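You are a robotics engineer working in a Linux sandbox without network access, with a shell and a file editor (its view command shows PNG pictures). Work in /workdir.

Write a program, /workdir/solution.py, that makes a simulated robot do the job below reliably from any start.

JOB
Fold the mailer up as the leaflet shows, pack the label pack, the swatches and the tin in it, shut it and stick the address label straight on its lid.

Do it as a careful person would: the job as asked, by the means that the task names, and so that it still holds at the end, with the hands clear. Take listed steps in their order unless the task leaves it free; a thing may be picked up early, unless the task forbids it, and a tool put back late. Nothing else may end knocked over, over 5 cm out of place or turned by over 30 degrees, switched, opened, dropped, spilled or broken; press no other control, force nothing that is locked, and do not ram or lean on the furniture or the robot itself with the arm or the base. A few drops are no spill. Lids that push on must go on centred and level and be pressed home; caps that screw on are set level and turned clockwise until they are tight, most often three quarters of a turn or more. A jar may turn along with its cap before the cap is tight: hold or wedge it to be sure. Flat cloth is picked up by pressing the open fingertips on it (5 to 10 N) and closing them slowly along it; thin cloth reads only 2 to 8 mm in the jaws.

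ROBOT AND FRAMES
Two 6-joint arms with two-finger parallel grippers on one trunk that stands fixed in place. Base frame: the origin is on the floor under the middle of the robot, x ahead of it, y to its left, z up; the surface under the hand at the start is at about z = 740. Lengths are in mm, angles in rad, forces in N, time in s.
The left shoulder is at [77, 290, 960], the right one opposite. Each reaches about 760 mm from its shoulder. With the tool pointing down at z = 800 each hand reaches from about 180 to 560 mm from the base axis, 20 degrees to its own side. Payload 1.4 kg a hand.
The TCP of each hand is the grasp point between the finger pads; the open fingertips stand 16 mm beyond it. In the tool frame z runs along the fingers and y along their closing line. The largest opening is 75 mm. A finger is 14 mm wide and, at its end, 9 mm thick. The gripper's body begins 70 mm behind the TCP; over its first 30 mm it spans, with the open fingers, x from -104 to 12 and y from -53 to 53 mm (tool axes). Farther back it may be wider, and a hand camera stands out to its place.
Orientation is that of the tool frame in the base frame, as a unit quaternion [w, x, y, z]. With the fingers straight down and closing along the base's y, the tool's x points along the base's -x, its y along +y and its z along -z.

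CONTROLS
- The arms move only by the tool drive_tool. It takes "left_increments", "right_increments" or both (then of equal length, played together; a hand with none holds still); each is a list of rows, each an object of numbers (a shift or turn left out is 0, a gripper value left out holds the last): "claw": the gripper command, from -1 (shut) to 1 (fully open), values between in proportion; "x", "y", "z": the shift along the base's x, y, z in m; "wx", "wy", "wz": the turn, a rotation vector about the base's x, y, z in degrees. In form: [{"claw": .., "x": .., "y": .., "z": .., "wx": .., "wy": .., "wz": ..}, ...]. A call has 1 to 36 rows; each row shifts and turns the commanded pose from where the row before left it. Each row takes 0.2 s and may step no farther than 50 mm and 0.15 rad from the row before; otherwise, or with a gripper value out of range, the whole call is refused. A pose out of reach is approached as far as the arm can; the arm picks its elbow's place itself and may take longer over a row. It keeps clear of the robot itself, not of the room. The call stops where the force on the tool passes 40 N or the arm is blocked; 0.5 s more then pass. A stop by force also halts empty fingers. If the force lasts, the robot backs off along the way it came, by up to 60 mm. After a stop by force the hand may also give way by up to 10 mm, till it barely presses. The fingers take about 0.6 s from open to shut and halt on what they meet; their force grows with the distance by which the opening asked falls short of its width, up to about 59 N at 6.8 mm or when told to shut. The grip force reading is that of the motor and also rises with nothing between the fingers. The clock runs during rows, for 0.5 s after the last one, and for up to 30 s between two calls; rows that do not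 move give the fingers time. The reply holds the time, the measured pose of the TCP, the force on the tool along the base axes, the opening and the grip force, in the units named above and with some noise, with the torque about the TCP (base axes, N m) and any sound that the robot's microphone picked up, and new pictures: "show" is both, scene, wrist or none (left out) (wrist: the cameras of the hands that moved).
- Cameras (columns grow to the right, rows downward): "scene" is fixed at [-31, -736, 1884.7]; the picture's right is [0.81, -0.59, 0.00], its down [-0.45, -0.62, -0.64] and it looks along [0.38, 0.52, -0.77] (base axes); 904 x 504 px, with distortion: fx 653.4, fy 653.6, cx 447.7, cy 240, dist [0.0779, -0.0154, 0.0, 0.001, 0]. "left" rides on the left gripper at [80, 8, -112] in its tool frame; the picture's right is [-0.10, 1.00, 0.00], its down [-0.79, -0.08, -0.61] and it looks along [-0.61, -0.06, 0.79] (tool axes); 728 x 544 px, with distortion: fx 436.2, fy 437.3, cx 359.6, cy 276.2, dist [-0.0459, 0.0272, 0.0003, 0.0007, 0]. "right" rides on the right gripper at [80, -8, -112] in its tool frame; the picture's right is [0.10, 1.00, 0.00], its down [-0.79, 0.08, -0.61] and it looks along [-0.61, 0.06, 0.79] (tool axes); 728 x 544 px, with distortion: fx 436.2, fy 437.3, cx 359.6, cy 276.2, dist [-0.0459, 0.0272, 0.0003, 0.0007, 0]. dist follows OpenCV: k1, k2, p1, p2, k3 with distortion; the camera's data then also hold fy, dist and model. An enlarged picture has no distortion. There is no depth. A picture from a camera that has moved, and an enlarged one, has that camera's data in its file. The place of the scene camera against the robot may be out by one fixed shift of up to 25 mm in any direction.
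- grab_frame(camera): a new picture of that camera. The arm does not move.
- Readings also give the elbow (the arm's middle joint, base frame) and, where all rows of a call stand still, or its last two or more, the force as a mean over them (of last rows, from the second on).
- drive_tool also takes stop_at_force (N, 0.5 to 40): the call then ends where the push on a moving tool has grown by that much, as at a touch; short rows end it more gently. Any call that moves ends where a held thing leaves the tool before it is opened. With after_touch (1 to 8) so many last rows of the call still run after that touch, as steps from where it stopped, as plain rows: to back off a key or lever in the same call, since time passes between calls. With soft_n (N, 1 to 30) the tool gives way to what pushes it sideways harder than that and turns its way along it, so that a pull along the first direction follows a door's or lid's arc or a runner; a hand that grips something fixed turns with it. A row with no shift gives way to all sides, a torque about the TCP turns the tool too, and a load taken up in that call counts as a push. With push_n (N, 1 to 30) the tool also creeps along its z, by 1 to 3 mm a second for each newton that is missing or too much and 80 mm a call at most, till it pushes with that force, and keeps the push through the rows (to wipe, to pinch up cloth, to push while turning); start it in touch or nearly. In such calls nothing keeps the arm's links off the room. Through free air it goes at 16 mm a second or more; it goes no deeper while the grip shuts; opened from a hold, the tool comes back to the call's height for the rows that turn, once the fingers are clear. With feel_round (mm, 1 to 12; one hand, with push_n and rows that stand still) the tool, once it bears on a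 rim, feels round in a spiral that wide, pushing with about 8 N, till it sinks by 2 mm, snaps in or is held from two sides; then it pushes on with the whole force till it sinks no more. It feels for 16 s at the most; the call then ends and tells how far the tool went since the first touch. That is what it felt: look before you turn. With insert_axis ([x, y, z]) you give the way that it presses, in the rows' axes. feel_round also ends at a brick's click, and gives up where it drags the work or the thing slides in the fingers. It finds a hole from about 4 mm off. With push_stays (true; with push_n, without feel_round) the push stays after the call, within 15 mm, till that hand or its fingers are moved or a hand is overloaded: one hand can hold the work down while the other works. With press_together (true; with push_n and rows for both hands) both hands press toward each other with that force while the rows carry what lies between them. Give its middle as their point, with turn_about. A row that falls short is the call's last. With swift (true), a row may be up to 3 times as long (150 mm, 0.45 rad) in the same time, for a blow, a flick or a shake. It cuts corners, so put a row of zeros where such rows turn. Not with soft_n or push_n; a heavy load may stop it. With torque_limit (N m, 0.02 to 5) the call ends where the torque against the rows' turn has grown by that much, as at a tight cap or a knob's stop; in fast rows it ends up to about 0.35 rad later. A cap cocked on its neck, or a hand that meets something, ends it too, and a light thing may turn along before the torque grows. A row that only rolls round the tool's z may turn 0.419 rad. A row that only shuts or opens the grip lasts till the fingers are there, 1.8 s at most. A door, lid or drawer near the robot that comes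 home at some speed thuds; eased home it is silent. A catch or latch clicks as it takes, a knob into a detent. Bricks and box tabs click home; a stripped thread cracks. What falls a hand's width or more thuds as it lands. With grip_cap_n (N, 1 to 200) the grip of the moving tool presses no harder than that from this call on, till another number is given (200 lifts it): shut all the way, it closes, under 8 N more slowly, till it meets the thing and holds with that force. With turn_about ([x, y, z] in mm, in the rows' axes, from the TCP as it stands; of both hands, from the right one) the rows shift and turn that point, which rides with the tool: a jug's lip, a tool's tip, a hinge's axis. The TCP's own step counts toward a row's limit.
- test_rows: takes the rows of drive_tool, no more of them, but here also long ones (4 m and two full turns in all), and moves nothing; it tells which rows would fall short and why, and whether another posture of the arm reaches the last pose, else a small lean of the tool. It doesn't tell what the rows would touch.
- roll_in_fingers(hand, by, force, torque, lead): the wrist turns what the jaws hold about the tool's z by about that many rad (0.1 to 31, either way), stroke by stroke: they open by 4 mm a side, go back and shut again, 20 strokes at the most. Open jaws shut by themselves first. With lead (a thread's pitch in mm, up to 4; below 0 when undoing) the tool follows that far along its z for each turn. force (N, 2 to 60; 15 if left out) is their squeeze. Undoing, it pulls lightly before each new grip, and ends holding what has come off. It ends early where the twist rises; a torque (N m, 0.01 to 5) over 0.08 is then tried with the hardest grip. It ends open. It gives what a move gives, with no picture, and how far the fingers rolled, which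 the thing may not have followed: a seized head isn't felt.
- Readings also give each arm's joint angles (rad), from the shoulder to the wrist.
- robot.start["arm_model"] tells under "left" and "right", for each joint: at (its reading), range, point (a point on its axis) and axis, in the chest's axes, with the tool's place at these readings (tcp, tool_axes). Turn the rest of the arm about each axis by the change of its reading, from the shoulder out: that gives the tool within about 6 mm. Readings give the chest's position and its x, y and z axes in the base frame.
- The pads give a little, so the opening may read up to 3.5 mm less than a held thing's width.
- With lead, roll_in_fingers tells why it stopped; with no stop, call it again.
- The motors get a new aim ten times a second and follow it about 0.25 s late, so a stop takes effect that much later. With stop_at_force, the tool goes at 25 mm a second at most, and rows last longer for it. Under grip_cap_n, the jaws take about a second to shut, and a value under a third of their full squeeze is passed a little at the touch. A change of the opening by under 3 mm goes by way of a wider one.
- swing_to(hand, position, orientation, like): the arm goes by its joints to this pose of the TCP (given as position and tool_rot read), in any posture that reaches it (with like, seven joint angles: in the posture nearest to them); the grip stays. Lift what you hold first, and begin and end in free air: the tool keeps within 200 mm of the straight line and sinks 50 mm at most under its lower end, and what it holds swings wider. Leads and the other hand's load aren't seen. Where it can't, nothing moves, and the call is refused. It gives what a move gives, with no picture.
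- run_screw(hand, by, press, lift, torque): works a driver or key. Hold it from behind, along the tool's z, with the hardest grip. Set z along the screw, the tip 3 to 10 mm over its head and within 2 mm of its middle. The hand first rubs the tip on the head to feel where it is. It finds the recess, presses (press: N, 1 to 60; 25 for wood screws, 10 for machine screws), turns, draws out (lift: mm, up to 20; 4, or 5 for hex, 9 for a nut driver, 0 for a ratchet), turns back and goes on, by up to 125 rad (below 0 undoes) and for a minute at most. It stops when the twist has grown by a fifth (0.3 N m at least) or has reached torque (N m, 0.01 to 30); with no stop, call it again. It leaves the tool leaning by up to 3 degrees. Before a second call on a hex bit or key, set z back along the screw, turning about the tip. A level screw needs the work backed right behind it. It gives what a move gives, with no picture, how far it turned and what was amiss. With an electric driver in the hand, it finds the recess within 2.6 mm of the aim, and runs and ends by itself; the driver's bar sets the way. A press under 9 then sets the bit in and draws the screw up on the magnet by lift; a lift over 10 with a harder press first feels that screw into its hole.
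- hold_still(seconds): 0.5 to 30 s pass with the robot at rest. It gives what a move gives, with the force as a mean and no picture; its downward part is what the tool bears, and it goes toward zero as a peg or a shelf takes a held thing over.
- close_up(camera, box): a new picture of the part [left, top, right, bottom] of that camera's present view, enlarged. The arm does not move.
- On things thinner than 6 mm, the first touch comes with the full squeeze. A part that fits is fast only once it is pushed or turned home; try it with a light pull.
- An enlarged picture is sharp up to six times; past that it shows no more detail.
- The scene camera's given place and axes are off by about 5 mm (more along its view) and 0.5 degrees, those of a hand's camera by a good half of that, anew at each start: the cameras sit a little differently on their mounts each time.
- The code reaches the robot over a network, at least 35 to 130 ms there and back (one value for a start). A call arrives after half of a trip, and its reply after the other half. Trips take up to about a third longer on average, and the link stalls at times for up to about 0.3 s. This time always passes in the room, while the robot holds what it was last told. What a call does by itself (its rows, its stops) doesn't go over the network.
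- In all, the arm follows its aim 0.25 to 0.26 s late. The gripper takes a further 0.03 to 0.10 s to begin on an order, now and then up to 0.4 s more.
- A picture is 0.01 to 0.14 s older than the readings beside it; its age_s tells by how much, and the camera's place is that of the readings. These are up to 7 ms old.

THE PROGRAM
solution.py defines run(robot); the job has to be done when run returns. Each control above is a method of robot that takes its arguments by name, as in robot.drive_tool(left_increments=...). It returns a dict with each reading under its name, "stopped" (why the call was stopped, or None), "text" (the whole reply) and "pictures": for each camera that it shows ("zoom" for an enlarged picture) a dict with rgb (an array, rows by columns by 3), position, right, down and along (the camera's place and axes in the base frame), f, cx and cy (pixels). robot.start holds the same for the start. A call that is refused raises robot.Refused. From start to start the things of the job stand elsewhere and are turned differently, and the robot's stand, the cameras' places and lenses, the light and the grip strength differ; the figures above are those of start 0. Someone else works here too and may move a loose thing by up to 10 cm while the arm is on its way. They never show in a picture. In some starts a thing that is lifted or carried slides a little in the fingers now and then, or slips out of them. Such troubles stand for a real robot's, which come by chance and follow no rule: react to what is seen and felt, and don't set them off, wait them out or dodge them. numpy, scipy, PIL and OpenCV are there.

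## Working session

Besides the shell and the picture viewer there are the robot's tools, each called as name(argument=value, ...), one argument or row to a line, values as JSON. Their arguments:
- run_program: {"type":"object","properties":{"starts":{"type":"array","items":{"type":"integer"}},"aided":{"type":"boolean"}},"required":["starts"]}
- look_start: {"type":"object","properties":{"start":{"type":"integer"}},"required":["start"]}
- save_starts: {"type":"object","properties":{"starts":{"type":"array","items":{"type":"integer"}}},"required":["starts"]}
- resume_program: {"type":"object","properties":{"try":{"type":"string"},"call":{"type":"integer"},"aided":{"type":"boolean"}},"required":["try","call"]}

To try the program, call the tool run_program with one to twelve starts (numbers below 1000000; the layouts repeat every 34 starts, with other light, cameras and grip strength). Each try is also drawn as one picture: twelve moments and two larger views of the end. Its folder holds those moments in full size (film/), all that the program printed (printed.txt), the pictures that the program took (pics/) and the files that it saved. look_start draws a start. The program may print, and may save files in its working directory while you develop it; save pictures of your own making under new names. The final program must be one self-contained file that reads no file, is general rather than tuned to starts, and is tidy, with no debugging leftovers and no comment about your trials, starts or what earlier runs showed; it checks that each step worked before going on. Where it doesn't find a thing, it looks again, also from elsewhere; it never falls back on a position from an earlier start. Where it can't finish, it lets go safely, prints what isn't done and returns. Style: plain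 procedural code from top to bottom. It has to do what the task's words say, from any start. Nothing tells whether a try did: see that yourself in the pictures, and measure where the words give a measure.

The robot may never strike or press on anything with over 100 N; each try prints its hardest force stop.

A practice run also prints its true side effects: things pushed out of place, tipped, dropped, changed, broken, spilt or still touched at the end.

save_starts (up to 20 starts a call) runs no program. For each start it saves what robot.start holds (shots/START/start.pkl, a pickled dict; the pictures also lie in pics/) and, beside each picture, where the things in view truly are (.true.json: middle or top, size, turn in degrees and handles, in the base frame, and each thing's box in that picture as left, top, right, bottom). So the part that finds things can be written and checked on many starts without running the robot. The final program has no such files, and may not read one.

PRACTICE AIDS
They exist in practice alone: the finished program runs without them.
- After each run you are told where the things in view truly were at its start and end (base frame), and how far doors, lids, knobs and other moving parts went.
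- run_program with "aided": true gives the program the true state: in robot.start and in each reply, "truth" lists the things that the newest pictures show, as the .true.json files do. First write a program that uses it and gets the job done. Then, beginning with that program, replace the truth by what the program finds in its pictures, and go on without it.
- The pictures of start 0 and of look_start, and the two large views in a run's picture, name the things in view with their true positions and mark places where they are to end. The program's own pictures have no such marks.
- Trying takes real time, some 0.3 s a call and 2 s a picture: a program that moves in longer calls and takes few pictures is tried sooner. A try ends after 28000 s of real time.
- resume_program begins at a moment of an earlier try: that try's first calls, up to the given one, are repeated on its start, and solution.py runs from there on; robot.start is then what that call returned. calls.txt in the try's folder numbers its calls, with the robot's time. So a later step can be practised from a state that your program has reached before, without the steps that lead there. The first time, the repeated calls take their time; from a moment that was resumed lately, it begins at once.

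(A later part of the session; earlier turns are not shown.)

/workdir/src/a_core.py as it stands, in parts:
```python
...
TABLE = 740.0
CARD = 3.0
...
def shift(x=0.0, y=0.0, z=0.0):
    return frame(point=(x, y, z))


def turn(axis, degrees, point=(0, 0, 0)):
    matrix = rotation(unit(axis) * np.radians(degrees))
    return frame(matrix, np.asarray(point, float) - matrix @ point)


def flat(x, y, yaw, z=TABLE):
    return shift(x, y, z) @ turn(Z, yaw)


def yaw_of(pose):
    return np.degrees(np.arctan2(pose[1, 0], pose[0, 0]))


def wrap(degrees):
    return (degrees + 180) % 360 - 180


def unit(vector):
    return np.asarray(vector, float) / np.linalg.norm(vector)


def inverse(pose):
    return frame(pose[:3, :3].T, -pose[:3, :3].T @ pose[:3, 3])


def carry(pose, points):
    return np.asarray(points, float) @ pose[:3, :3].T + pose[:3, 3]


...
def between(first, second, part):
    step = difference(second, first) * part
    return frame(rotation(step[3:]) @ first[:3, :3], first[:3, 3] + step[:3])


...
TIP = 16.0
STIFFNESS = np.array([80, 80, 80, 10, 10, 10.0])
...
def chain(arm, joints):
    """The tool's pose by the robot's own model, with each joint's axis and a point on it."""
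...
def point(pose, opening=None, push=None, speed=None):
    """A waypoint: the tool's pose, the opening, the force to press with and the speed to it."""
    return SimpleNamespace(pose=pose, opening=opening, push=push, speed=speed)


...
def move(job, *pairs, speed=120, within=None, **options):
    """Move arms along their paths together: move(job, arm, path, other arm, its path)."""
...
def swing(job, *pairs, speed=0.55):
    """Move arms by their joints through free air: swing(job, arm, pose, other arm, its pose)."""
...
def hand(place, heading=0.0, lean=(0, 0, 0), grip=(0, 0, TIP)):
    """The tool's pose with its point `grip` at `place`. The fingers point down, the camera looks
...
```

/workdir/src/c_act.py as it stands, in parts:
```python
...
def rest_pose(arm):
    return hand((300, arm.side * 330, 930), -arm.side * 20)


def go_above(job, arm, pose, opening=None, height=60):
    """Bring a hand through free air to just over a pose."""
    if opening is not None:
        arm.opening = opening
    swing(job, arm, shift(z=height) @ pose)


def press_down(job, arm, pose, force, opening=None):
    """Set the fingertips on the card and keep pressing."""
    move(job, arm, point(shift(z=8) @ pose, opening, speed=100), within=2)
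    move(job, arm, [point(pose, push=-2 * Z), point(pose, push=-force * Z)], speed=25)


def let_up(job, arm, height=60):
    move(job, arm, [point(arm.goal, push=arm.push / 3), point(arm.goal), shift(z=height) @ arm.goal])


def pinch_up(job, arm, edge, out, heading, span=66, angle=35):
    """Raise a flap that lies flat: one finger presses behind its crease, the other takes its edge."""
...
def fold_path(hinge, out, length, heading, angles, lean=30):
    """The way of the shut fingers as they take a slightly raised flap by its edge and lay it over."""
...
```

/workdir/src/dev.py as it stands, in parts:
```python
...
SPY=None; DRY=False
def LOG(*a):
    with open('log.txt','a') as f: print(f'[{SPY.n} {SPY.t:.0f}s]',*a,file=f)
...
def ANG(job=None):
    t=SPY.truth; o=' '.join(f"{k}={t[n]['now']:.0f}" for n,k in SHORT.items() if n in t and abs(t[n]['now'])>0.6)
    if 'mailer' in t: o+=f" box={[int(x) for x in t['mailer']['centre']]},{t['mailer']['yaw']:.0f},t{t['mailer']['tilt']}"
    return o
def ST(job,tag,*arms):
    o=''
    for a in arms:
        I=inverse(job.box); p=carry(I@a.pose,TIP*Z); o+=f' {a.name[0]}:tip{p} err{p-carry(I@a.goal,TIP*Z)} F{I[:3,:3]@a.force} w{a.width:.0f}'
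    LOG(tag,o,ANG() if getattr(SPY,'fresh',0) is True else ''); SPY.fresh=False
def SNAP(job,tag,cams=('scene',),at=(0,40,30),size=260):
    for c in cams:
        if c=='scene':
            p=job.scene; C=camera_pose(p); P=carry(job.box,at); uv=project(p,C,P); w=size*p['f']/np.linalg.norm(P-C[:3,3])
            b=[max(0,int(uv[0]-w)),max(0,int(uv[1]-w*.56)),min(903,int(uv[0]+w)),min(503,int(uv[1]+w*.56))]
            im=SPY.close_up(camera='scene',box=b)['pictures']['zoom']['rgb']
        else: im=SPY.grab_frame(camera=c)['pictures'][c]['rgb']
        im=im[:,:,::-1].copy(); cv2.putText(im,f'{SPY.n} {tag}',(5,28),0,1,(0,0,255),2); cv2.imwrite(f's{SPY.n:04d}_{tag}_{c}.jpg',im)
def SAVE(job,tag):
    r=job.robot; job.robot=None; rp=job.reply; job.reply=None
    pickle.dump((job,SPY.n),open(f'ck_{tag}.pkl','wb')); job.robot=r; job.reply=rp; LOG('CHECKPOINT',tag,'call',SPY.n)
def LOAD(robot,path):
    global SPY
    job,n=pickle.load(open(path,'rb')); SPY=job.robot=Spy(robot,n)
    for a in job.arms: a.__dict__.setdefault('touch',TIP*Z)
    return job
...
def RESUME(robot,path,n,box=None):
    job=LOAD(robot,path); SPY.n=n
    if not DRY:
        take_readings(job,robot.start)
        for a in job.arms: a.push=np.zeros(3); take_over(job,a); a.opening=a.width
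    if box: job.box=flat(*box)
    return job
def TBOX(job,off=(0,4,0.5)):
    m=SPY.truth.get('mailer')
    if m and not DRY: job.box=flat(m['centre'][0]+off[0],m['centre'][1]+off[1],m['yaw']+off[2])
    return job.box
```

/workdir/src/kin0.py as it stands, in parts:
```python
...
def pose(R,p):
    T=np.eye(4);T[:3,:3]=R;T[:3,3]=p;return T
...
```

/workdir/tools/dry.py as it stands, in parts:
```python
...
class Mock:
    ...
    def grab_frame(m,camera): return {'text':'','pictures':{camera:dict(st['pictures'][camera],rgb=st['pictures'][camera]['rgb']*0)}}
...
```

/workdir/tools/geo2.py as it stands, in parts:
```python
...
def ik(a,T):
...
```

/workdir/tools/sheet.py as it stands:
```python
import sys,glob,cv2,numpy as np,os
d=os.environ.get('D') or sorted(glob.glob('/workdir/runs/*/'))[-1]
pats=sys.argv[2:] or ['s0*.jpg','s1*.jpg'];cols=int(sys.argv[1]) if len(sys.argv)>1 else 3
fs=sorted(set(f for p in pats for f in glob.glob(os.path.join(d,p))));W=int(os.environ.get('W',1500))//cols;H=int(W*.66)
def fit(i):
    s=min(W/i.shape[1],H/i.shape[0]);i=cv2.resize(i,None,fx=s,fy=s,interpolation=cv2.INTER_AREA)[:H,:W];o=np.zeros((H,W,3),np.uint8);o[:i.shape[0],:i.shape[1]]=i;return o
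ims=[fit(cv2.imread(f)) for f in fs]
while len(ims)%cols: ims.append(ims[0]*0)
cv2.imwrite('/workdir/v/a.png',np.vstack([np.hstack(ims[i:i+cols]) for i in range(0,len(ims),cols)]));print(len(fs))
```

```bash
cd /workdir && sed -i 's/\[a-c\]_\*.py src\/\[e-w\]_\*.py/[a-w]_*.py/' mk && cat > src/x8.py <<'E'
def run(robot):
    job=RESUME(robot,'/workdir/runs/010_start7/ck_cal.pkl',54,(379,-53,-70.5)); L,R=job.arms; B=job.box
    swing(job,L,rest_pose(L))
    for N,d,w in((4,60,0),(10,-60,0),(6,60,75)):
        SPY.grab_frame(camera='scene');B=TBOX(job)
        H=B@hand((0,0,3),110); go_above(job,R,H,w,25); move(job,R,shift(z=8)@H,speed=50)
        move(job,R,[point(H,speed=15),point(H,push=-N/2*Z),point(H,push=-N*Z)]); LOG(N,'p',R.pose[:3,3]-H[:3,3],R.force,ANG())
        for k in(.5,1):
            move(job,R,point(shift(0,d*k,0)@H,push=-N*Z+.4*N*np.sign(d)*Y),speed=60); SPY.grab_frame(camera='scene'); LOG(R.pose[:3,3]-H[:3,3],R.force,ANG())
        move(job,R,[point(shift(0,-.4*d/60,0)@R.pose,push=-N*Z),point(R.pose),shift(z=25)@R.pose])
E
./mk x8.py
```

```text
(no output)
```

resume_program(
  try="runs/030_start7",
  call=54,
  aided=true,
)

```text
start 7: the program ran to its end; ended at 118 s after 30 calls; force stops 0; side effects: none; picture: runs/031_start7/film.png
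truly, at the start (base frame, mm): mailer middle [362.0, -96.0, 741.0], turned -94.0 degrees; label pack middle [389.0, 230.0, 748.0], turned -74.0 degrees; mailer inside top [366.0, -96.0, 743.0], turned -94.0 degrees; address label middle [540.0, -438.0, 815.0], turned -63.0 degrees; mailer left front ear middle [282.0, 31.0, 741.0], turned to -0.0 degrees (shut 90.0, open 0.0); mailer right outer wall middle [353.0, -226.0, 741.0], turned to -0.0 degrees (shut 90.0, open 0.0); mailer right wall top middle [351.0, -260.0, 741.0], turned to 0.0 degrees (shut 90.0, open 0.0); mailer right front ear middle [265.0, -210.0, 741.0], turned to -0.0 degrees (shut 90.0, open 0.0); mailer left outer wall middle [372.0, 34.0, 741.0], turned to -0.0 degrees (shut 90.0, open 0.0); mailer right back ear middle [443.0, -223.0, 741.0], turned to 0.0 degrees (shut 90.0, open 0.0); mailer left wall top middle [374.0, 69.0, 741.0], turned to 0.0 degrees (shut 90.0, open 0.0); mailer right inner wall middle [348.0, -295.0, 741.0], turned to 0.0 degrees (shut 90.0, open 0.0); mailer left inner wall middle [377.0, 103.0, 741.0], turned to 0.0 degrees (shut 90.0, open 0.0); mailer front wall middle [272.0, -89.0, 741.0], turned to 0.0 degrees (shut 90.0, open 0.0); mailer back wall middle [453.0, -102.0, 741.0], turned to -0.0 degrees (shut 90.0, open 0.0); mailer left back ear middle [460.0, 19.0, 741.0], turned to 0.0 degrees (shut 90.0, open 0.0)
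truly, at the end (base frame, mm): mailer middle [379.0, -31.0, 741.0], turned -80.0 degrees; label pack middle [399.0, 239.0, 748.0], turned -64.0 degrees; mailer inside top [383.0, -31.0, 743.0], turned -80.0 degrees; swatches middle [363.0, 394.0, 748.0], turned -22.0 degrees; tin middle [265.0, -374.0, 748.0], turned 79.0 degrees; address label middle [540.0, -438.0, 815.0], turned -63.0 degrees; mailer back wall middle [469.0, -16.0, 741.0], turned to -0.0 degrees (shut 90.0, open 0.0); mailer front wall middle [292.0, -47.0, 750.0], turned to 15.7 degrees (shut 90.0, open 0.0); mailer left outer wall middle [356.0, 96.0, 741.0], turned to -0.0 degrees (shut 90.0, open 0.0); mailer left back ear middle [446.0, 103.0, 742.0], turned to 0.1 degrees (shut 90.0, open 0.0); mailer left front ear middle [271.0, 72.0, 750.0], turned to -0.0 degrees (shut 90.0, open 0.0); mailer right outer wall middle [402.0, -159.0, 742.0], turned to 0.0 degrees (shut 90.0, open 0.0); mailer left wall top middle [350.0, 131.0, 742.0], turned to 0.3 degrees (shut 90.0, open 0.0); mailer right back ear middle [488.0, -135.0, 742.0], turned to 0.3 degrees (shut 90.0, open 0.0); mailer lid middle [556.0, 0.0, 742.0], turned to 0.0 degrees (shut 90.0, open 0.0); mailer right wall top middle [408.0, -194.0, 742.0], turned to 0.2 degrees (shut 90.0, open 0.0)
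truly, parts that move: mailer left front ear turns from 90 (shut) to 0 (open) degrees: -0 at the start, -0 to -0 on the way, -0 at the end; mailer right outer wall turns from 90 (shut) to 0 (open) degrees: -0 at the start, -0 to 0.2 on the way, 0 at the end; mailer right wall top turns from 90 (shut) to 0 (open) degrees: 0 at the start, 0 to 0.3 on the way, 0.2 at the end; mailer right front ear turns from 90 (shut) to 0 (open) degrees: -0 at the start, -0 to -0 on the way, 0 at the end; mailer left outer wall turns from 90 (shut) to 0 (open) degrees: -0 at the start, -0 to 0.1 on the way, -0 at the end; mailer right back ear turns from 90 (shut) to 0 (open) degrees: 0 at the start, 0 to 0.3 on the way, 0.3 at the end; mailer left wall top turns from 90 (shut) to 0 (open) degrees: 0 at the start, 0 to 0.4 on the way, 0.3 at the end; mailer right inner wall turns from 90 (shut) to 0 (open) degrees: 0 at the start, 0 to 0 on the way, -0 at the end
```

```bash
cd /workdir && ./lg 230 4
```

```text
[61 98s] 4 p [-2.5  0.   1.9] [-0.2 -1.4  7.1] F=16 box=[381, -56, 741],-72,t0
[63 100s] [-2.3 24.7  1.8] [-2.5 -4.5  4.2] F=16 box=[380, -44, 741],-75,t0
[65 101s] [-0.2 56.   1.5] [-3.2 -5.6  4.6] F=16 box=[379, -28, 741],-80,t0
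[70 106s] 10 p [0.2 2.1 1.2] [ 3.3  1.  16. ] F=16 box=[379, -28, 741],-80,t0
[72 107s] [  0.6 -23.8   0.8] [ 2.7  5.5 10.2] F=16 box=[379, -47, 741],-78,t0
[74 109s] [  3.  -55.3   0.8] [1.9 6.1 8.9] F=16 box=[379, -73, 741],-77,t0
[79 114s] 6 p [-0.4 -0.2  2.4] [-0.5 -1.7 10.5] F=16 box=[379, -73, 741],-77,t0
[81 115s] [-0.8 29.3  2.1] [-1.9 -4.5  6.7] F=16 box=[379, -53, 741],-78,t0
[83 116s] [ 2.5 61.6  1.4] [-1.9 -4.4  6.3] F=16 box=[379, -32, 741],-80,t0
```

```bash
cd /workdir
python3 - <<'E'
s=open('src/c_act.py').read()
a=s.index('def press_down');b=s.index('def let_up')
s=s[:a]+'''def press_down(job, force, *pairs):
    """Set fingertips gently on the card or the table and keep pressing: press_down(job, force, arm, pose, ...)."""
    pairs = list(zip(pairs[0::2], pairs[1::2]))
    move(job, *(item for arm, pose in pairs for item in (
        arm, [shift(z=22) @ pose, point(shift(z=8) @ pose, speed=40)])), within=2)
    move(job, *(item for arm, pose in pairs for item in (
        arm, [point(pose, speed=20), point(pose, push=-min(3, force / 2) * Z), point(pose, push=-force * Z)])))


def wrist_heading(arm, place):
    """The heading of the hand at a place when its wrist is not rolled."""
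    away = np.asarray(place)[:2] - arm.points[0][:2]
    return np.degrees(np.arctan2(away[1], away[0]))


def reaching(arm, place, roll=0.0):
    """A hand that points down at a place, leaning toward its shoulder as far as its reach asks."""
    away = np.r_[np.asarray(place)[:2] - arm.points[0][:2], 0]
    lean = np.interp(np.linalg.norm(away), [430, 520, 590, 660], [0.01, 16, 30, 44])
    return hand(place, wrist_heading(arm, place) + roll, -unit(away) * lean)


def on_table(pose, opening=0.0, height=0.0):
    """The pose raised or lowered till the lowest corner of the fingertips is at this height."""
    corners = carry(pose, [(x, y * (opening / 2 + 6.5), TIP) for x in (-7, 7) for y in (-1, 1)])
    return shift(z=TABLE + height - corners[:, 2].min()) @ pose


NOTCHES = [((-158, -69), (158, 69)), ((-158, 69), (158, -69)), ((-113, 127.5), (113, 127.5))]


def slide_blank(job, goal, notches):
    """Clamp the flat blank between two fingertips that stand in opposite notches, and slide it."""
    middle = shift(0, 60, 0)
    count = int(abs(wrap(yaw_of(goal) - yaw_of(job.box))) / 12) + 3
    boxes = [between(job.box @ middle, goal @ middle, k / count) @ inverse(middle) for k in range(count + 1)]
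    notches = np.c_[notches, [0, 0]]
    outward = [unit(notches[0] - notches[1]), unit(notches[1] - notches[0])]
    outward = [unit(way + Y * np.sign(way[1]) * 0.6) if abs(way[1]) > 0.1 else unit(way + 0.4 * Y) for way in outward]
    starts, paths = [], []
    for arm, notch, way in zip(job.arms, notches, outward):
        def tip(box, out):
            return on_table(reaching(arm, carry(box, notch + way * out)))
        poses = [tip(box, -5) for box in boxes]
        starts += [arm, tip(boxes[0], 16)]
        paths += [arm, [point(poses[0], push=-4 * Z, speed=40)]
                  + [point(pose, push=-4 * Z + 2.5 * unit(pose[:3, 3] - last[:3, 3]))
                     for last, pose in zip(poses, poses[1:])]
                  + [point(poses[-1], push=-4 * Z), point(tip(goal, 10), push=-2 * Z, speed=50),
                     shift(z=50) @ tip(goal, 10)]]
        arm.opening = 0
    swing(job, *(shift(z=50) @ item if k % 2 else item for k, item in enumerate(starts)))
    press_down(job, 4, *starts)
    move(job, *paths, speed=90)
    job.box = goal


'''+s[b:]
s+='''# ---------------------------------------------------------------- the things to pack

def grasp_pose(arm, place, yaw):
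    heading = wrist_heading(arm, place)
    if yaw is not None:
        heading += (yaw - heading + 90) % 180 - 90
    return hand((*place, TABLE + 5), heading)


def park(job, arm, place, yaw, spot):
    pose = grasp_pose(arm, place, yaw)
    go_above(job, arm, pose, 75, 70)
    move(job, arm, [shift(z=20) @ pose, point(pose, speed=50)], within=2.5, grip_cap_n=25)
    move(job, arm, point(pose, 0))
    goal = hand((*spot, TABLE + 6), wrist_heading(arm, spot))
    move(job, arm, [shift(z=60) @ pose, shift(z=60) @ goal, shift(z=15) @ goal, point(goal, speed=40)], speed=200)
    move(job, arm, [point(goal, 75), point(goal), shift(z=70) @ goal], speed=200)


'''
open('src/c_act.py','w').write(s)
E
cat > src/x9.py <<'E'
def run(robot):
    job=LOAD(robot,'/workdir/runs/010_start7/ck_cal.pkl'); L,R=job.arms
    park(job,L,(389,234),-74,(270,480)); ST(job,'parked',L)
    slide_blank(job,flat(385,5,-50),NOTCHES[1]); SNAP(job,'slid'); ST(job,'slid',L,R)
    SAVE(job,'slid'); B=TBOX(job)
    swing(job,L,rest_pose(L))
    pinch_up(job,R,(50,-121.6,0),-Y,180); SNAP(job,'pinched'); ST(job,'pinched',R); B=TBOX(job)
    swing(job,R,rest_pose(R))
    H=B@hand((-53,45,3),61); go_above(job,L,H,75); press_down(job,15,L,H); ST(job,'held',L)
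    A=[15,25,40,60,80,100,120,140,160,170,178]
    P=[B@p for p in fold_path(np.array([76,-59,1.5]),-Y,62.6,184,A,32)]
    S=B@shift(0,-16,0)@inverse(B)@P[0]
    go_above(job,R,S,0,40); move(job,R,[shift(z=15)@S,point(S,speed=40)],within=1.5); ST(job,'start',R)
    move(job,R,P[:3],speed=60); SNAP(job,40,['right']); ST(job,40,R,L)
    move(job,R,P[3:6],speed=100); SNAP(job,100); ST(job,100,R,L)
    move(job,R,P[6:],speed=100); SNAP(job,178); ST(job,178,R,L)
    move(job,R,point(P[-1],push=-5*Z)); SNAP(job,'press',['right']); ST(job,'press',R,L)
    move(job,R,P[::-1][1:8]+[shift(-20,-20,50)@P[3]],speed=150); SNAP(job,'rel'); ST(job,'rel',R,L)
    SAVE(job,'front')
    E=lambda a:B@hand(carry(turn(Z,a,(95,-59,0)),(135,-59+10,30)),80)
    move(job,R,[shift(z=70)@E(20),E(20)],speed=200)
    for a in(-20,-45,-70):
        move(job,R,[E(a+12),E(a)]); SNAP(job,a,['right']); ST(job,a,R,L)
    move(job,R,[E(-30),E(20),shift(z=60)@E(20)]); SNAP(job,'rel',['right']); ST(job,'rel',R,L)
E
./mk x9.py && python3 tools/dry.py 7
```

```text
[44 33s] EXC Trouble('the right hand cannot reach [359. -82.
time 33Traceback (most recent call last):
  File "/workdir/tools/dry.py", line 65, in <module>
    try: G['run'](m)
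         ~~~~~~~~^^^
  File "solution.py", line 772, in run
    try: _run(robot)
         ~~~~^^^^^^^
  File "solution.py", line 749, in run
    pinch_up(job,R,(50,-121.6,0),-Y,180); SNAP(job,'pinched'); ST(job,'pinched',R); B=TBOX(job)
    ~~~~~~~~^^^^^^^^^^^^^^^^^^^^^^^^^^^^
  File "solution.py", line 623, in pinch_up
    move(job, arm, [point(pose, push=-22 * Z), point(raised, push=-22 * Z)], speed=150)
    ~~~~^^^^^^^^^^^^^^^^^^^^^^^^^^^^^^^^^^^^^^^^^^^^^^^^^^^^^^^^^^^^^^^^^^^^^^^^^^^^^^^
  File "solution.py", line 262, in move
    send(job, arms, [joint_commands(arm, own) for arm, own in zip(arms, steps)], **options)
                     ~~~~~~~~~~~~~~^^^^^^^^^^
  File "solution.py", line 216, in joint_commands
    raise Trouble(f"the {arm.name} hand cannot reach {np.round(pose[:3, 3])}")
sol.Trouble: the right hand cannot reach [359. -82. 770.]
```

```bash
cd /workdir && python3 - <<'E'
s=open('src/x9.py').read()
s=s.replace("""    swing(job,L,rest_pose(L))
    pinch_up(job,R,(50,-121.6,0),-Y,180); SNAP(job,'pinched'); ST(job,'pinched',R); B=TBOX(job)
    swing(job,R,rest_pose(R))
""","""    swing(job,R,rest_pose(R))
    pinch_up(job,L,(-50,-121.6,0),-Y,0); SNAP(job,'pinched'); ST(job,'pinched',L); B=TBOX(job)
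""")
open('src/x9.py','w').write(s)
E
./mk x9.py && python3 tools/dry.py 7 2>&1 | tail -12
```

```text
[57 48s]    !! hands 20 table 20
[59 50s]    !! hands 20 table 20
[61 50s]    !! hands 18 table 20
[71 62s] rel  r:tip[127.3 -35.5  90. ] err[-1.9  0.4 -0. ] F
time 62
```

resume_program(
  try="runs/010_start7",
  call=29,
  aided=true,
)

```text
start 7: the program ran to its end; ended at 87 s after 19 calls; force stops 1, the hardest at 40 N; side effects: none; picture: runs/032_start7/film.png
truly, at the start (base frame, mm): mailer middle [362.0, -96.0, 741.0], turned -94.0 degrees; label pack middle [389.0, 230.0, 748.0], turned -74.0 degrees; mailer inside top [366.0, -96.0, 743.0], turned -94.0 degrees; address label middle [540.0, -438.0, 815.0], turned -63.0 degrees; mailer left front ear middle [282.0, 31.0, 741.0], turned to -0.0 degrees (shut 90.0, open 0.0); mailer right outer wall middle [353.0, -226.0, 741.0], turned to -0.0 degrees (shut 90.0, open 0.0); mailer right wall top middle [351.0, -260.0, 741.0], turned to 0.0 degrees (shut 90.0, open 0.0); mailer right front ear middle [265.0, -210.0, 741.0], turned to -0.0 degrees (shut 90.0, open 0.0); mailer left outer wall middle [372.0, 34.0, 741.0], turned to -0.0 degrees (shut 90.0, open 0.0); mailer right back ear middle [443.0, -223.0, 741.0], turned to 0.0 degrees (shut 90.0, open 0.0); mailer left wall top middle [374.0, 69.0, 741.0], turned to 0.0 degrees (shut 90.0, open 0.0); mailer right inner wall middle [348.0, -295.0, 741.0], turned to 0.0 degrees (shut 90.0, open 0.0); mailer left inner wall middle [377.0, 103.0, 741.0], turned to 0.0 degrees (shut 90.0, open 0.0); mailer front wall middle [272.0, -89.0, 741.0], turned to 0.0 degrees (shut 90.0, open 0.0); mailer back wall middle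 [453.0, -102.0, 741.0], turned to -0.0 degrees (shut 90.0, open 0.0); mailer left back ear middle [460.0, 19.0, 741.0], turned to 0.0 degrees (shut 90.0, open 0.0)
truly, at the end (base frame, mm): mailer middle [362.0, -96.0, 742.0], turned -94.0 degrees; label pack middle [266.0, 474.0, 748.0], turned 40.0 degrees; mailer inside top [366.0, -96.0, 743.0], turned -94.0 degrees; swatches middle [363.0, 394.0, 748.0], turned -22.0 degrees; tin middle [265.0, -374.0, 748.0], turned 79.0 degrees; address label middle [540.0, -438.0, 815.0], turned -63.0 degrees; mailer right front ear middle [265.0, -211.0, 742.0], turned to 0.0 degrees (shut 90.0, open 0.0); mailer left back ear middle [458.0, 19.0, 742.0], turned to 0.0 degrees (shut 90.0, open 0.0); mailer left wall top middle [372.0, 68.0, 741.0], turned to 0.0 degrees (shut 90.0, open 0.0); mailer left inner wall middle [375.0, 103.0, 742.0], turned to 0.0 degrees (shut 90.0, open 0.0); mailer left outer wall middle [370.0, 34.0, 742.0], turned to -0.0 degrees (shut 90.0, open 0.0); mailer right inner wall middle [349.0, -295.0, 742.0], turned to -0.0 degrees (shut 90.0, open 0.0); mailer right outer wall middle [353.0, -226.0, 742.0], turned to 0.0 degrees (shut 90.0, open 0.0); mailer left lid wing middle [548.0, 2.0, 742.0], turned to 0.0 degrees (shut 90.0, open 0.0); mailer left front ear middle [280.0, 31.0, 742.0], turned to 0.0 degrees (shut 90.0, open 0.0); mailer front wall middle [271.0, -90.0, 742.0], turned to -0.0 degrees (shut 90.0, open 0.0)
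truly, parts that move: mailer left front ear turns from 90 (shut) to 0 (open) degrees: -0 at the start, -0 to -0 on the way, 0 at the end; mailer right outer wall turns from 90 (shut) to 0 (open) degrees: -0 at the start, -0 to -0 on the way, 0 at the end; mailer right wall top turns from 90 (shut) to 0 (open) degrees: 0 at the start, 0 to 0 on the way, -0 at the end; mailer right front ear turns from 90 (shut) to 0 (open) degrees: -0 at the start, -0 to -0 on the way, 0 at the end; mailer left outer wall turns from 90 (shut) to 0 (open) degrees: -0 at the start, -0 to -0 on the way, -0 at the end; mailer right back ear turns from 90 (shut) to 0 (open) degrees: 0 at the start, 0 to 0 on the way, 0 at the end; mailer left wall top turns from 90 (shut) to 0 (open) degrees: 0 at the start, 0 to 0 on the way, 0 at the end; mailer right inner wall turns from 90 (shut) to 0 (open) degrees: 0 at the start, 0 to 0 on the way, -0 at the end
```

```bash
cd /workdir && ./lg 230 3
```

```text
[37 73s] parked  l:tip[-571.  -123.1   78. ] err[-5.9  3.7  2. ] F[-0.2 -0.  -0.6] w75 
[47 87s] EXC Trouble('the arm was stopped: stopped in row 7 (left hand): the force on the tool passed its limit at 40 N (the readings are from after the stop); the commanded pose is now the measured one') [('run', 'slide_blank(job
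[48 87s]  box=[362, -96, 742],-94,t0
```

View /workdir/v/a.png

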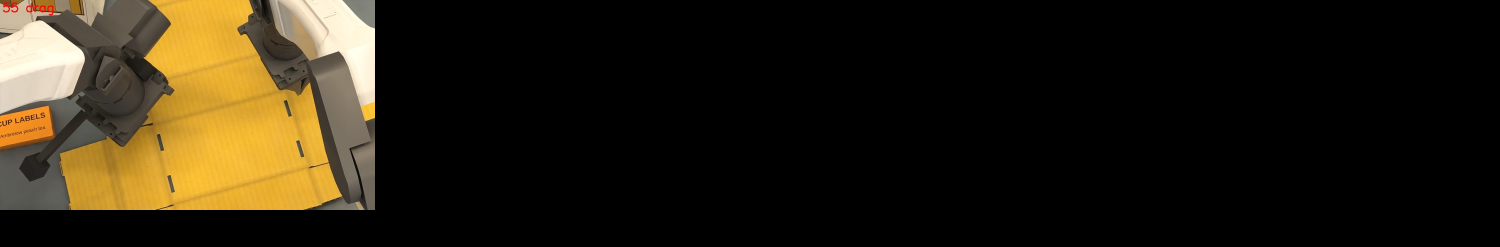

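```bash
cd /workdir && D=$(./last); tail -12 $D/calls.txt | cut -c1-260; cat > tools/rec.py <<'E'
import sys,pickle,subprocess
exec(open('/workdir/tools/geo2.py').read())
D=subprocess.getoutput('/workdir/last');f=open(D+'/rec.pkl','rb');a,b=int(sys.argv[1]),int(sys.argv[2]);h=sys.argv[3]
while 1:
    try: n,name,c,aim,q,lag,push,F,M,T=pickle.load(f)
    except EOFError: break
    if a<=n<=b and name[0]==h: print(n,'tip',carry(T,TIP*Z),'F',F,'push',push,'c-q',np.round((c-q)*1000),'aim-q',np.round((aim-q)*1000))
E
python3 tools/rec.py 38 47 l; python3 tools/rec.py 44 47 r; sed -i 's#python3 tools/sheet.py#rm -f v/a.png; python3 tools/sheet.py#' lg
```

```text
37 73.2 s drive_tool
38 76.7 s drive_tool
39 78.2 s drive_tool
40 79.0 s drive_tool
41 79.8 s drive_tool
42 80.7 s drive_tool
43 81.5 s drive_tool
44 83.0 s drive_tool
45 85.4 s drive_tool
46 86.2 s swing_to
47 87.1 s swing_to
48 87.2 s grab_frame
38 tip [447.5  64.  793.9] F [-3.5  2.2  0.2] push [0. 0. 0.] c-q [ -9.  23. -10.   5.  -7. -14.] aim-q [-15.   3.   8. -14.  15.  12.]
39 tip [450.1  63.3 751.9] F [ 0.5 -0.1  0.6] push [0. 0. 0.] c-q [ -8.  22.  30. -28.  -7.  -0.] aim-q [-14.   2.  11.  -8.  15.  13.]
40 tip [449.8  67.7 747.4] F [0.1 0.1 1.3] push [0. 0. 0.] c-q [ -7.  21.  28. -27.  15.  19.] aim-q [-9. -2. -2.  2.  6.  4.]
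41 tip [452.9  71.3 746.1] F [ 0.3  0.1 -1.2] push [0. 0. 0.] c-q [ -9. -19. -16. -14.  13.  11.] aim-q [-2. -3. -4.  9. -3.  0.]
42 tip [454.1  72.  746.4] F [ 0.   0.3 -0.4] push [0. 0. 0.] c-q [ -8. -23. -17.  18.   9.   9.] aim-q [ 1. -4. -1.  8. -4.  0.]
43 tip [451.6  73.8 746.9] F [ 0.2 -0.5 -1. ] push [0. 0. 0.] c-q [ -6. -24. -18.  17. -12.   7.] aim-q [ 1. -1. -5. -0. -3.  1.]
44 tip [450.5  70.1 741.8] F [-1.6  0.3  7.7] push [ 0.  0. -4.] c-q [ -6.  51.  17. -23. -14.  13.] aim-q [ -1.   9. -13.   5.   9. -13.]
45 tip [436.9  73.4 741.2] F [-4.   1.4  0.4] push [0. 0. 0.] c-q [-144. -513.  655.  -85.   -5.   -9.] aim-q [-138. -488.  673. -104.  -10.  -16.]
46 tip [438.5  73.2 742.2] F [ 1.8 -1.6  0.4] push [0. 0. 0.] c-q [ 1. -2.  8. -5. -0.  1.] aim-q [ 1. -2.  8. -5. -0.  1.]
47 tip [438.5  73.2 742.2] F [ 1.9 -0.7 -1.1] push [0. 0. 0.] c-q [ 1. -2.  8. -5. -0.  1.] aim-q [ 1. -2.  8. -5. -0.  1.]
44 tip [ 269.5 -256.4  741.3] F [ 0.1  0.4 11. ] push [ 0.  0. -4.] c-q [ -5.  35.  23. -50.  11.  15.] aim-q [  0.   5.  -1.  -9.  -7. -12.]
45 tip [ 274.1 -252.9  741.8] F [2.2 1.7 2. ] push [0. 0. 0.] c-q [  67.  260. -836.  399.  -52.  -43.] aim-q [  73.  285. -818.  380.  -54.  -17.]
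46 tip [ 273.6 -253.4  741.9] F [3.6 1.5 3. ] push [0. 0. 0.] c-q [  70.  268. -846.  408.  -49.  -42.] aim-q [  76.  293. -828.  389.  -51.  -16.]
47 tip [ 273.2 -253.4  742. ] F [-0.7  0.7  1.3] push [0. 0. 0.] c-q [-2. -1.  1. -3. -2.  0.] aim-q [-2. -1.  1. -3. -2.  0.]
```

```bash
cd /workdir
python3 - <<'E'
s=open('src/c_act.py').read()
a=s.index('NOTCHES =');b=s.index('def let_up')
s=s[:a]+'''def slide_blank(job, move_by, turn_by, force=14, speed=150, radius=118):
    """One stroke of two fingertips that press on the flat blank. The card follows only in part."""
    middle = carry(job.box, (0, 25, 0))
    count = int(max(abs(turn_by) / 12, np.linalg.norm(move_by) / 40)) + 1
    starts, paths = [], []
    for arm in job.arms:
        poses = [on_table(reaching(arm, middle + np.r_[move_by, 0] * part
                                   + carry(turn(Z, turn_by * (part - 0.5)), arm.side * radius * Y)), 0, CARD + 1)
                 for part in np.arange(count + 1) / count]
        starts += [arm, poses[0]]
        paths += [arm, [point(pose, push=force * (0.6 * unit(pose[:3, 3] - last[:3, 3]) - Z))
                        for last, pose in zip(poses, poses[1:])]
                  + [point(poses[-1], push=-force * Z), point(poses[-1], push=-force / 3 * Z), point(poses[-1]),
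                     shift(z=50) @ poses[-1]]]
        arm.opening = 0
    swing(job, *(shift(z=50) @ item if k % 2 else item for k, item in enumerate(starts)))
    press_down(job, force, *starts)
    move(job, *paths, speed=speed)


'''+s[b:]
s=s.replace("point(shift(z=8) @ pose, speed=40)])), within=2)","point(shift(z=8) @ pose, speed=40)])), within=within)").replace("def press_down(job, force, *pairs):","def press_down(job, force, *pairs, within=None):")
open('src/c_act.py','w').write(s)
E
cat > src/x8.py <<'E'
def run(robot):
    job=RESUME(robot,'/workdir/runs/010_start7/ck_cal.pkl',37); L,R=job.arms
    for mv,tb,N,sp in(((0,70),0,14,150),((0,0),100,14,150),((0,0),-100,7,250),((0,0),100,20,80)):
        slide_blank(job,np.array(mv,float),tb,N,sp); SNAP(job,'slid',size=350); LOG(mv,tb,N,sp,ANG()); TBOX(job)
E
./mk x8.py && python3 tools/dry.py 7 2>&1 | tail -12
```

```text
[57 32s] (0, 0) 100 20 80 
time 32
```

resume_program(
  try="runs/032_start7",
  call=37,
  aided=true,
)

```text
start 7: the program ran to its end; ended at 92 s after 14 calls; force stops 1, the hardest at 40 N; side effects: none; picture: runs/033_start7/film.png
truly, at the start (base frame, mm): mailer middle [362.0, -96.0, 741.0], turned -94.0 degrees; label pack middle [389.0, 230.0, 748.0], turned -74.0 degrees; mailer inside top [366.0, -96.0, 743.0], turned -94.0 degrees; address label middle [540.0, -438.0, 815.0], turned -63.0 degrees; mailer left front ear middle [282.0, 31.0, 741.0], turned to -0.0 degrees (shut 90.0, open 0.0); mailer right outer wall middle [353.0, -226.0, 741.0], turned to -0.0 degrees (shut 90.0, open 0.0); mailer right wall top middle [351.0, -260.0, 741.0], turned to 0.0 degrees (shut 90.0, open 0.0); mailer right front ear middle [265.0, -210.0, 741.0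], turned to -0.0 degrees (shut 90.0, open 0.0); mailer left outer wall middle [372.0, 34.0, 741.0], turned to -0.0 degrees (shut 90.0, open 0.0); mailer right back ear middle [443.0, -223.0, 741.0], turned to 0.0 degrees (shut 90.0, open 0.0); mailer left wall top middle [374.0, 69.0, 741.0], turned to 0.0 degrees (shut 90.0, open 0.0); mailer right inner wall middle [348.0, -295.0, 741.0], turned to 0.0 degrees (shut 90.0, open 0.0); mailer left inner wall middle [377.0, 103.0, 741.0], turned to 0.0 degrees (shut 90.0, open 0.0); mailer front wall middle [272.0, -89.0, 741.0], turned to 0.0 degrees (shut 90.0, open 0.0); mailer back wall middle [453.0, -102.0, 741.0], turned to -0.0 degrees (shut 90.0, open 0.0); mailer left back ear middle [460.0, 19.0, 741.0], turned to 0.0 degrees (shut 90.0, open 0.0)
truly, at the end (base frame, mm): mailer middle [362.0, -24.0, 742.0], turned -90.0 degrees; label pack middle [265.0, 475.0, 748.0], turned 40.0 degrees; mailer inside top [366.0, -24.0, 743.0], turned -90.0 degrees; swatches middle [363.0, 394.0, 748.0], turned -22.0 degrees; tin middle [265.0, -374.0, 748.0], turned 79.0 degrees; address label middle [540.0, -438.0, 815.0], turned -63.0 degrees; mailer left back ear middle [451.0, 98.0, 742.0], turned to 0.2 degrees (shut 90.0, open 0.0); mailer right front ear middle [273.0, -145.0, 742.0], turned to 0.3 degrees (shut 90.0, open 0.0); mailer left lid wing middle [542.0, 87.0, 742.0], turned to 0.6 degrees (shut 90.0, open 0.0); mailer front wall middle [272.0, -24.0, 742.0], turned to 0.1 degrees (shut 90.0, open 0.0); mailer right outer wall middle [363.0, -154.0, 742.0], turned to 0.1 degrees (shut 90.0, open 0.0); mailer back wall middle [453.0, -24.0, 742.0], turned to -0.0 degrees (shut 90.0, open 0.0); mailer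 right wall top middle [363.0, -189.0, 742.0], turned to 0.8 degrees (shut 90.0, open 0.0); mailer lid middle [542.0, -23.0, 742.0], turned to 0.0 degrees (shut 90.0, open 0.0); mailer left outer wall middle [362.0, 106.0, 742.0], turned to 0.1 degrees (shut 90.0, open 0.0); mailer left wall top middle [362.0, 141.0, 742.0], turned to 0.6 degrees (shut 90.0, open 0.0)
truly, parts that move: mailer left front ear turns from 90 (shut) to 0 (open) degrees: -0 at the start, -0 to 0.2 on the way, 0.2 at the end; mailer right outer wall turns from 90 (shut) to 0 (open) degrees: -0 at the start, -0 to 0.1 on the way, 0.1 at the end; mailer right wall top turns from 90 (shut) to 0 (open) degrees: 0 at the start, 0 to 0.8 on the way, 0.8 at the end; mailer right front ear turns from 90 (shut) to 0 (open) degrees: -0 at the start, -0 to 0.3 on the way, 0.3 at the end; mailer left outer wall turns from 90 (shut) to 0 (open) degrees: -0 at the start, -0 to 0.1 on the way, 0.1 at the end; mailer right back ear turns from 90 (shut) to 0 (open) degrees: 0 at the start, 0 to 0.1 on the way, 0.1 at the end; mailer left wall top turns from 90 (shut) to 0 (open) degrees: 0 at the start, 0 to 0.6 on the way, 0.6 at the end; mailer right inner wall turns from 90 (shut) to 0 (open) degrees: 0 at the start, 0 to 0.1 on the way, 0.1 at the end
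```

```bash
cd /workdir && ./lg 230 4
```

```text
[44 84s] (0, 70) 0 14 150 rP=1 box=[364, -22, 742],-94,t0
[50 92s] EXC Trouble('the arm was stopped: stopped in row 4 (right hand): the force on the tool passed its limit at 40 N (the readings are from after the stop); the commanded pose is now the measured one') [('run', 'slide_blank(jo
[51 92s] rP=1 box=[362, -24, 742],-90,t0
1
```

```bash
cd /workdir && python3 tools/rec.py 45 48 r; python3 tools/rec.py 47 48 l;  python3 tools/rec.py 40 42 r
```

```text
45 tip [293.6 -92.9 791.4] F [ 1.1  2.1 -0.5] push [0. 0. 0.] c-q [ -2. -31.  14. -17.  -8. -18.] aim-q [-8. -6. -5.  3. 14. -2.]
46 tip [293.2 -93.9 751.3] F [ 0.8 -0.5  1.4] push [0. 0. 0.] c-q [ -0.  22.  10. -19.  -7.   2.] aim-q [-6.  2. -9.  1. 15.  0.]
47 tip [294.  -92.9 743.8] F [ 0.9  0.5 17.9] push [  0.   0. -14.] c-q [ -1.  75.  34. -84. -16.   8.] aim-q [-7.  4. -8.  3. 16.  0.]
48 tip [297.3 -95.  744.2] F [-0.3 -0.2  0.3] push [0. 0. 0.] c-q [-228.  313. -892.  435.   65.   -1.] aim-q [-231.  338. -874.  416.   54.   -4.]
47 tip [479.1  57.1 743.3] F [-1.   0.3 16.6] push [  0.   0. -14.] c-q [ -2.  99.  59. -10.   9.  18.] aim-q [ 1. -3. -2.  3.  0. -1.]
48 tip [470.5  68.2 743.9] F [-2.3  2.   1.7] push [0. 0. 0.] c-q [ 277. -473.  597.  -21.  -37.  -43.] aim-q [ 277. -448.  615.  -40.  -16.  -17.]
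40 tip [ 385.5 -212.4  792.7] F [-3.8 -1.1 -0.1] push [0. 0. 0.] c-q [  5.  23. -29. -12.  15.  20.] aim-q [ -1.   3. -11.   8.  -7.  -6.]
41 tip [ 384.6 -212.6  752.6] F [-0.2  0.1  1. ] push [0. 0. 0.] c-q [  4.  25.  13. -23.  10.   9.] aim-q [ -2.   5.  -6.  -3. -12. -17.]
42 tip [ 384.4 -211.9  744.6] F [ 1.8 -0.7 17.2] push [  0.   0. -14.] c-q [  4.  83.  31. -85.  -0.  10.] aim-q [ -2.   8. -13.   4.  -9. -19.]
```

```bash
cd /workdir && cat > /tmp/o2.py <<'E'
exec(open('/workdir/tools/opt.py').read())
def coup(a,T):
    q,m,j=ik(a,T);P,ax,pt=chain(a,q);J=np.cross(ax,carry(P,TIP*Z)-pt).T;C=J@np.diag(1/STIFFNESS)@J.T/1000
    r=unit(np.r_[T[:2,3]-a.points[0][:2],0]);t=np.cross(Z,r)
    return f'lim {m:.2f} out {C[2]@r/C[2,2]:.2f} tan {C[2]@t/C[2,2]:.2f} Czz {C[2,2]:.1f} Crr {r@C@r:.1f} Ctt {t@C@t:.1f}'
for rad in(250,320,400,460):
  for ln in(-15,0,15,30):
    p=np.array([60+rad*.7,-300+rad*.714,743]);r=np.array([.7,.714,0])
    print(rad,ln,coup(R,hand(p,45,-r*ln+1e-3)),'| roll90',coup(R,hand(p,135,-r*ln+1e-3))[:28])
E
python3 /tmp/o2.py
```

```text
250 -15 lim 0.76 out -0.85 tan 0.00 Czz 1.9 Crr 8.4 Ctt 4.3 | roll90 lim 0.57 out -0.43 tan -0.52
250 0 lim 0.45 out 0.13 tan 0.01 Czz 1.0 Crr 9.7 Ctt 4.3 | roll90 lim 0.28 out 1.23 tan -0.54 
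250 15 lim 0.16 out 2.10 tan 0.01 Czz 1.0 Crr 10.1 Ctt 4.3 | roll90 lim 0.00 out 1.98 tan -0.19 
250 30 lim -0.12 out 2.06 tan 0.00 Czz 1.9 Crr 9.4 Ctt 4.3 | roll90 lim -0.25 out 1.58 tan 0.01 
320 -15 lim 0.57 out -0.54 tan 0.00 Czz 2.4 Crr 8.0 Ctt 4.8 | roll90 lim 0.61 out -0.14 tan -0.36
320 0 lim 0.79 out 0.28 tan 0.00 Czz 1.6 Crr 9.4 Ctt 4.8 | roll90 lim 0.59 out 1.00 tan -0.36 
320 15 lim 0.47 out 1.54 tan 0.00 Czz 1.6 Crr 9.9 Ctt 4.8 | roll90 lim 0.29 out 1.60 tan -0.16 
320 30 lim 0.17 out 1.70 tan 0.00 Czz 2.5 Crr 9.3 Ctt 4.8 | roll90 lim 0.02 out 1.40 tan -0.03 
400 -15 lim 0.24 out -0.32 tan 0.00 Czz 3.2 Crr 7.4 Ctt 5.5 | roll90 lim 0.40 out 0.01 tan -0.25 
400 0 lim 0.73 out 0.31 tan 0.00 Czz 2.4 Crr 9.0 Ctt 5.5 | roll90 lim 0.61 out 0.80 tan -0.24 
400 15 lim 0.86 out 1.14 tan 0.00 Czz 2.4 Crr 9.5 Ctt 5.5 | roll90 lim 0.62 out 1.26 tan -0.13 
400 30 lim 0.52 out 1.36 tan 0.00 Czz 3.4 Crr 9.0 Ctt 5.5 | roll90 lim 0.36 out 1.20 tan -0.04 
460 -15 lim -30.74 out 0.10 tan 0.00 Czz 3.4 Crr 7.7 Ctt 6.3 | roll90 lim 0.05 out 0.03 tan -0.20 
460 0 lim 0.48 out 0.28 tan 0.00 Czz 3.1 Crr 8.5 Ctt 6.2 | roll90 lim 0.59 out 0.67 tan -0.19 
460 15 lim 1.01 out 0.93 tan 0.00 Czz 3.2 Crr 9.2 Ctt 6.2 | roll90 lim 0.60 out 1.06 tan -0.11 
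460 30 lim 0.82 out 1.16 tan 0.00 Czz 4.1 Crr 8.7 Ctt 6.2 | roll90 lim 0.60 out 1.06 tan -0.04 
```

```bash
cd /workdir && cat > src/x8.py <<'E'
def run(robot):
    job=RESUME(robot,'/workdir/runs/010_start7/ck_cal.pkl',44,(364,-18,-93.5)); L,R=job.arms
    force=10;turn_by=100;count=10;radius=118
    middle = carry(job.box, (0, 25, 0)); P={}
    for arm in job.arms:
        P[arm.name] = [on_table(reaching(arm, middle + carry(turn(Z, turn_by * (part - 0.5)), arm.side * radius * Y)), 0, CARD + 1) for part in np.arange(count + 1) / count]; arm.opening=0
    swing(job,L,shift(z=50)@P['left'][0],R,shift(z=50)@P['right'][0]); press_down(job,force,L,P['left'][0],R,P['right'][0])
    def st(k): LOG(k,*[x for a in job.arms for x in(carry(a.pose,TIP*Z)-carry(a.goal,TIP*Z),a.force,np.round((a.command-a.joints)*1000).astype(int))])
    st(0)
    for k in range(1,11):
        move(job,*[x for a in job.arms for x in(a,point(P[a.name][k],push=force*(0.5*unit(P[a.name][k][:3,3]-P[a.name][k-1][:3,3])-Z)))],speed=60); st(k)
        if k in(3,6,10): SPY.grab_frame(camera='scene'); LOG(ANG())
E
./mk x8.py
```

```text
(no output)
```

resume_program(
  try="runs/033_start7",
  call=44,
  aided=true,
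)

```text
start 7: the program ran to its end; ended at 100 s after 18 calls; force stops 1, the hardest at 40 N; side effects: sample box is still touched; sample box left back ear is still touched; sample box left side is still touched; picture: runs/034_start7/film.png
truly, at the start (base frame, mm): mailer middle [362.0, -96.0, 741.0], turned -94.0 degrees; label pack middle [389.0, 230.0, 748.0], turned -74.0 degrees; mailer inside top [366.0, -96.0, 743.0], turned -94.0 degrees; address label middle [540.0, -438.0, 815.0], turned -63.0 degrees; mailer left front ear middle [282.0, 31.0, 741.0], turned to -0.0 degrees (shut 90.0, open 0.0); mailer right outer wall middle [353.0, -226.0, 741.0], turned to -0.0 degrees (shut 90.0, open 0.0); mailer right wall top middle [351.0, -260.0, 741.0], turned to 0.0 degrees (shut 90.0, open 0.0); mailer right front ear middle [265.0, -210.0, 741.0], turned to -0.0 degrees (shut 90.0, open 0.0); mailer left outer wall middle [372.0, 34.0, 741.0], turned to -0.0 degrees (shut 90.0, open 0.0); mailer right back ear middle [443.0, -223.0, 741.0], turned to 0.0 degrees (shut 90.0, open 0.0); mailer left wall top middle [374.0, 69.0, 741.0], turned to 0.0 degrees (shut 90.0, open 0.0); mailer right inner wall middle [348.0, -295.0, 741.0], turned to 0.0 degrees (shut 90.0, open 0.0); mailer left inner wall middle [377.0, 103.0, 741.0], turned to 0.0 degrees (shut 90.0, open 0.0); mailer front wall middle [272.0, -89.0, 741.0], turned to 0.0 degrees (shut 90.0, open 0.0); mailer back wall middle [453.0, -102.0, 741.0], turned to -0.0 degrees (shut 90.0, open 0.0); mailer left back ear middle [460.0, 19.0, 741.0], turned to 0.0 degrees (shut 90.0, open 0.0)
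truly, at the end (base frame, mm): mailer middle [394.0, -62.0, 741.0], turned -28.0 degrees; label pack middle [265.0, 475.0, 748.0], turned 40.0 degrees; mailer inside top [396.0, -59.0, 743.0], turned -28.0 degrees; swatches middle [363.0, 394.0, 748.0], turned -22.0 degrees; tin middle [265.0, -374.0, 748.0], turned 79.0 degrees; address label middle [540.0, -438.0, 815.0], turned -63.0 degrees; mailer right outer wall middle [508.0, -124.0, 742.0], turned to 0.0 degrees (shut 90.0, open 0.0); mailer left back ear middle [329.0, 74.0, 742.0], turned to -0.0 degrees (shut 90.0, open 0.0); mailer left outer wall middle [279.0, -1.0, 741.0], turned to -0.0 degrees (shut 90.0, open 0.0); mailer left wall top middle [248.0, 16.0, 741.0], turned to 0.3 degrees (shut 90.0, open 0.0); mailer right wall top middle [539.0, -140.0, 742.0], turned to 0.4 degrees (shut 90.0, open 0.0); mailer left inner wall middle [218.0, 32.0, 742.0], turned to 0.1 degrees (shut 90.0, open 0.0); mailer right back ear middle [543.0, -41.0, 742.0], turned to 0.2 degrees (shut 90.0, open 0.0); mailer right front ear middle [458.0, -198.0, 742.0], turned to 0.2 degrees (shut 90.0, open 0.0); mailer right inner wall middle [569.0, -157.0, 742.0], turned to 0.1 degrees (shut 90.0, open 0.0); mailer back wall middle [437.0, 18.0, 742.0], turned to 0.1 degrees (shut 90.0, open 0.0)
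truly, parts that move: mailer left front ear turns from 90 (shut) to 0 (open) degrees: -0 at the start, -0 to 0.1 on the way, 0.1 at the end; mailer right outer wall turns from 90 (shut) to 0 (open) degrees: -0 at the start, -0 to 0.1 on the way, 0 at the end; mailer right wall top turns from 90 (shut) to 0 (open) degrees: 0 at the start, 0 to 0.4 on the way, 0.4 at the end; mailer right front ear turns from 90 (shut) to 0 (open) degrees: -0 at the start, -0 to 0.2 on the way, 0.2 at the end; mailer left outer wall turns from 90 (shut) to 0 (open) degrees: -0 at the start, -0 to 0.1 on the way, -0 at the end; mailer right back ear turns from 90 (shut) to 0 (open) degrees: 0 at the start, 0 to 0.2 on the way, 0.2 at the end; mailer left wall top turns from 90 (shut) to 0 (open) degrees: 0 at the start, 0 to 0.5 on the way, 0.3 at the end; mailer right inner wall turns from 90 (shut) to 0 (open) degrees: 0 at the start, 0 to 0.1 on the way, 0.1 at the end
```

```bash
cd /workdir && ./lg 230 4
```

```text
[49 89s] 0 [ 1.2  3.7 -1.1] [-1.3  1.2 12.2] [-1 80 41 -9  6  5] [-1.1 -1.7  0.3] [ 2.4  0.9 15.7] [ -1  60  30 -70   2  11]
[50 90s] 1 [ 4.1  1.4 -1.7] [ 5.7 -4.2  9.1] [-14  46  59 155  28  -5] [ 3.9 -3.  -0.1] [-3.9  1.3 10.9] [-22  54  -2 -52  83 -14]
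[51 91s] 2 [ 0.   3.5 -1.2] [ 5.1 -3.6  9.1] [-10  44  59 122   7  -9] [ 1.8 -1.9  0.1] [-4.5  2.1 10.2] [-28  52  -9 -77  78 -11]
[52 92s] 3 [ 1.3  2.5 -1. ] [ 6.4 -4.8  9.5] [  3  37  66 107 -10  -7] [ 1.9 -2.   0.3] [-5.2  1.1 11.8] [ -26   52  -15 -101   69   -9]
[53 92s]  box=[367, -49, 741],-79,t0
[54 94s] 4 [-2.9  5.1 -0.7] [ 6.9 -2.2 10.1] [ 14  36  58  53 -25   0] [ 3.4 -2.9  0.2] [-6.9  0.7 11.5] [ -19   52  -17 -119   56   -4]
[55 95s] 5 [-2.5  4.7 -0.6] [ 7.7 -1.6 10.6] [ 20  35  54  48 -42   3] [ 6.1 -2.2  0.3] [-5.8 -0.4  8.7] [ -16   49  -11 -134   38   -2]
[56 96s] 6 [-1.   3.3 -0.5] [6.8 0.2 9.9] [ 22  30  54  37 -64   7] [ 2.2 -2.   0.7] [-7.1 -0.9  9. ] [ -16   56  -23 -144   26    0]
[57 96s]  box=[380, -55, 741],-60,t0
[58 97s] 7 [ 1.2  1.9 -0.6] [ 6.5 -0.7  9.5] [ 27  29  47  29 -80  11] [ 5.4 -0.7  0.5] [-7.  -2.1 10.1] [ -12   59  -22 -138    9    3]
[59 98s] 8 [ 0.9 -0.4 -0.7] [6.4 0.6 8.5] [ 27  31  32  19 -91  13] [ 5.4 -0.4  0.4] [-6.9 -3.9  9.7] [  -6   68  -32 -128   -3    4]
[60 99s] 9 [ 0.4 -3.  -0.6] [5.3 0.5 8.9] [ 29  27  29  -8 -91  16] [ 1.7 -3.8  0.4] [-8.2 -3.8  6.9] [  15   63  -21 -176  -17   11]
[61 100s] 10 [-1.7 -5.1 -0.9] [3.9 1.4 8.1] [ 25  24  22 -35 -88  14] [ 5.1 -0.1  0.9] [-7.  -3.3  4.7] [  17   61   -5 -150  -28   19]
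[62 100s]  box=[394, -62, 741],-28,t0
```

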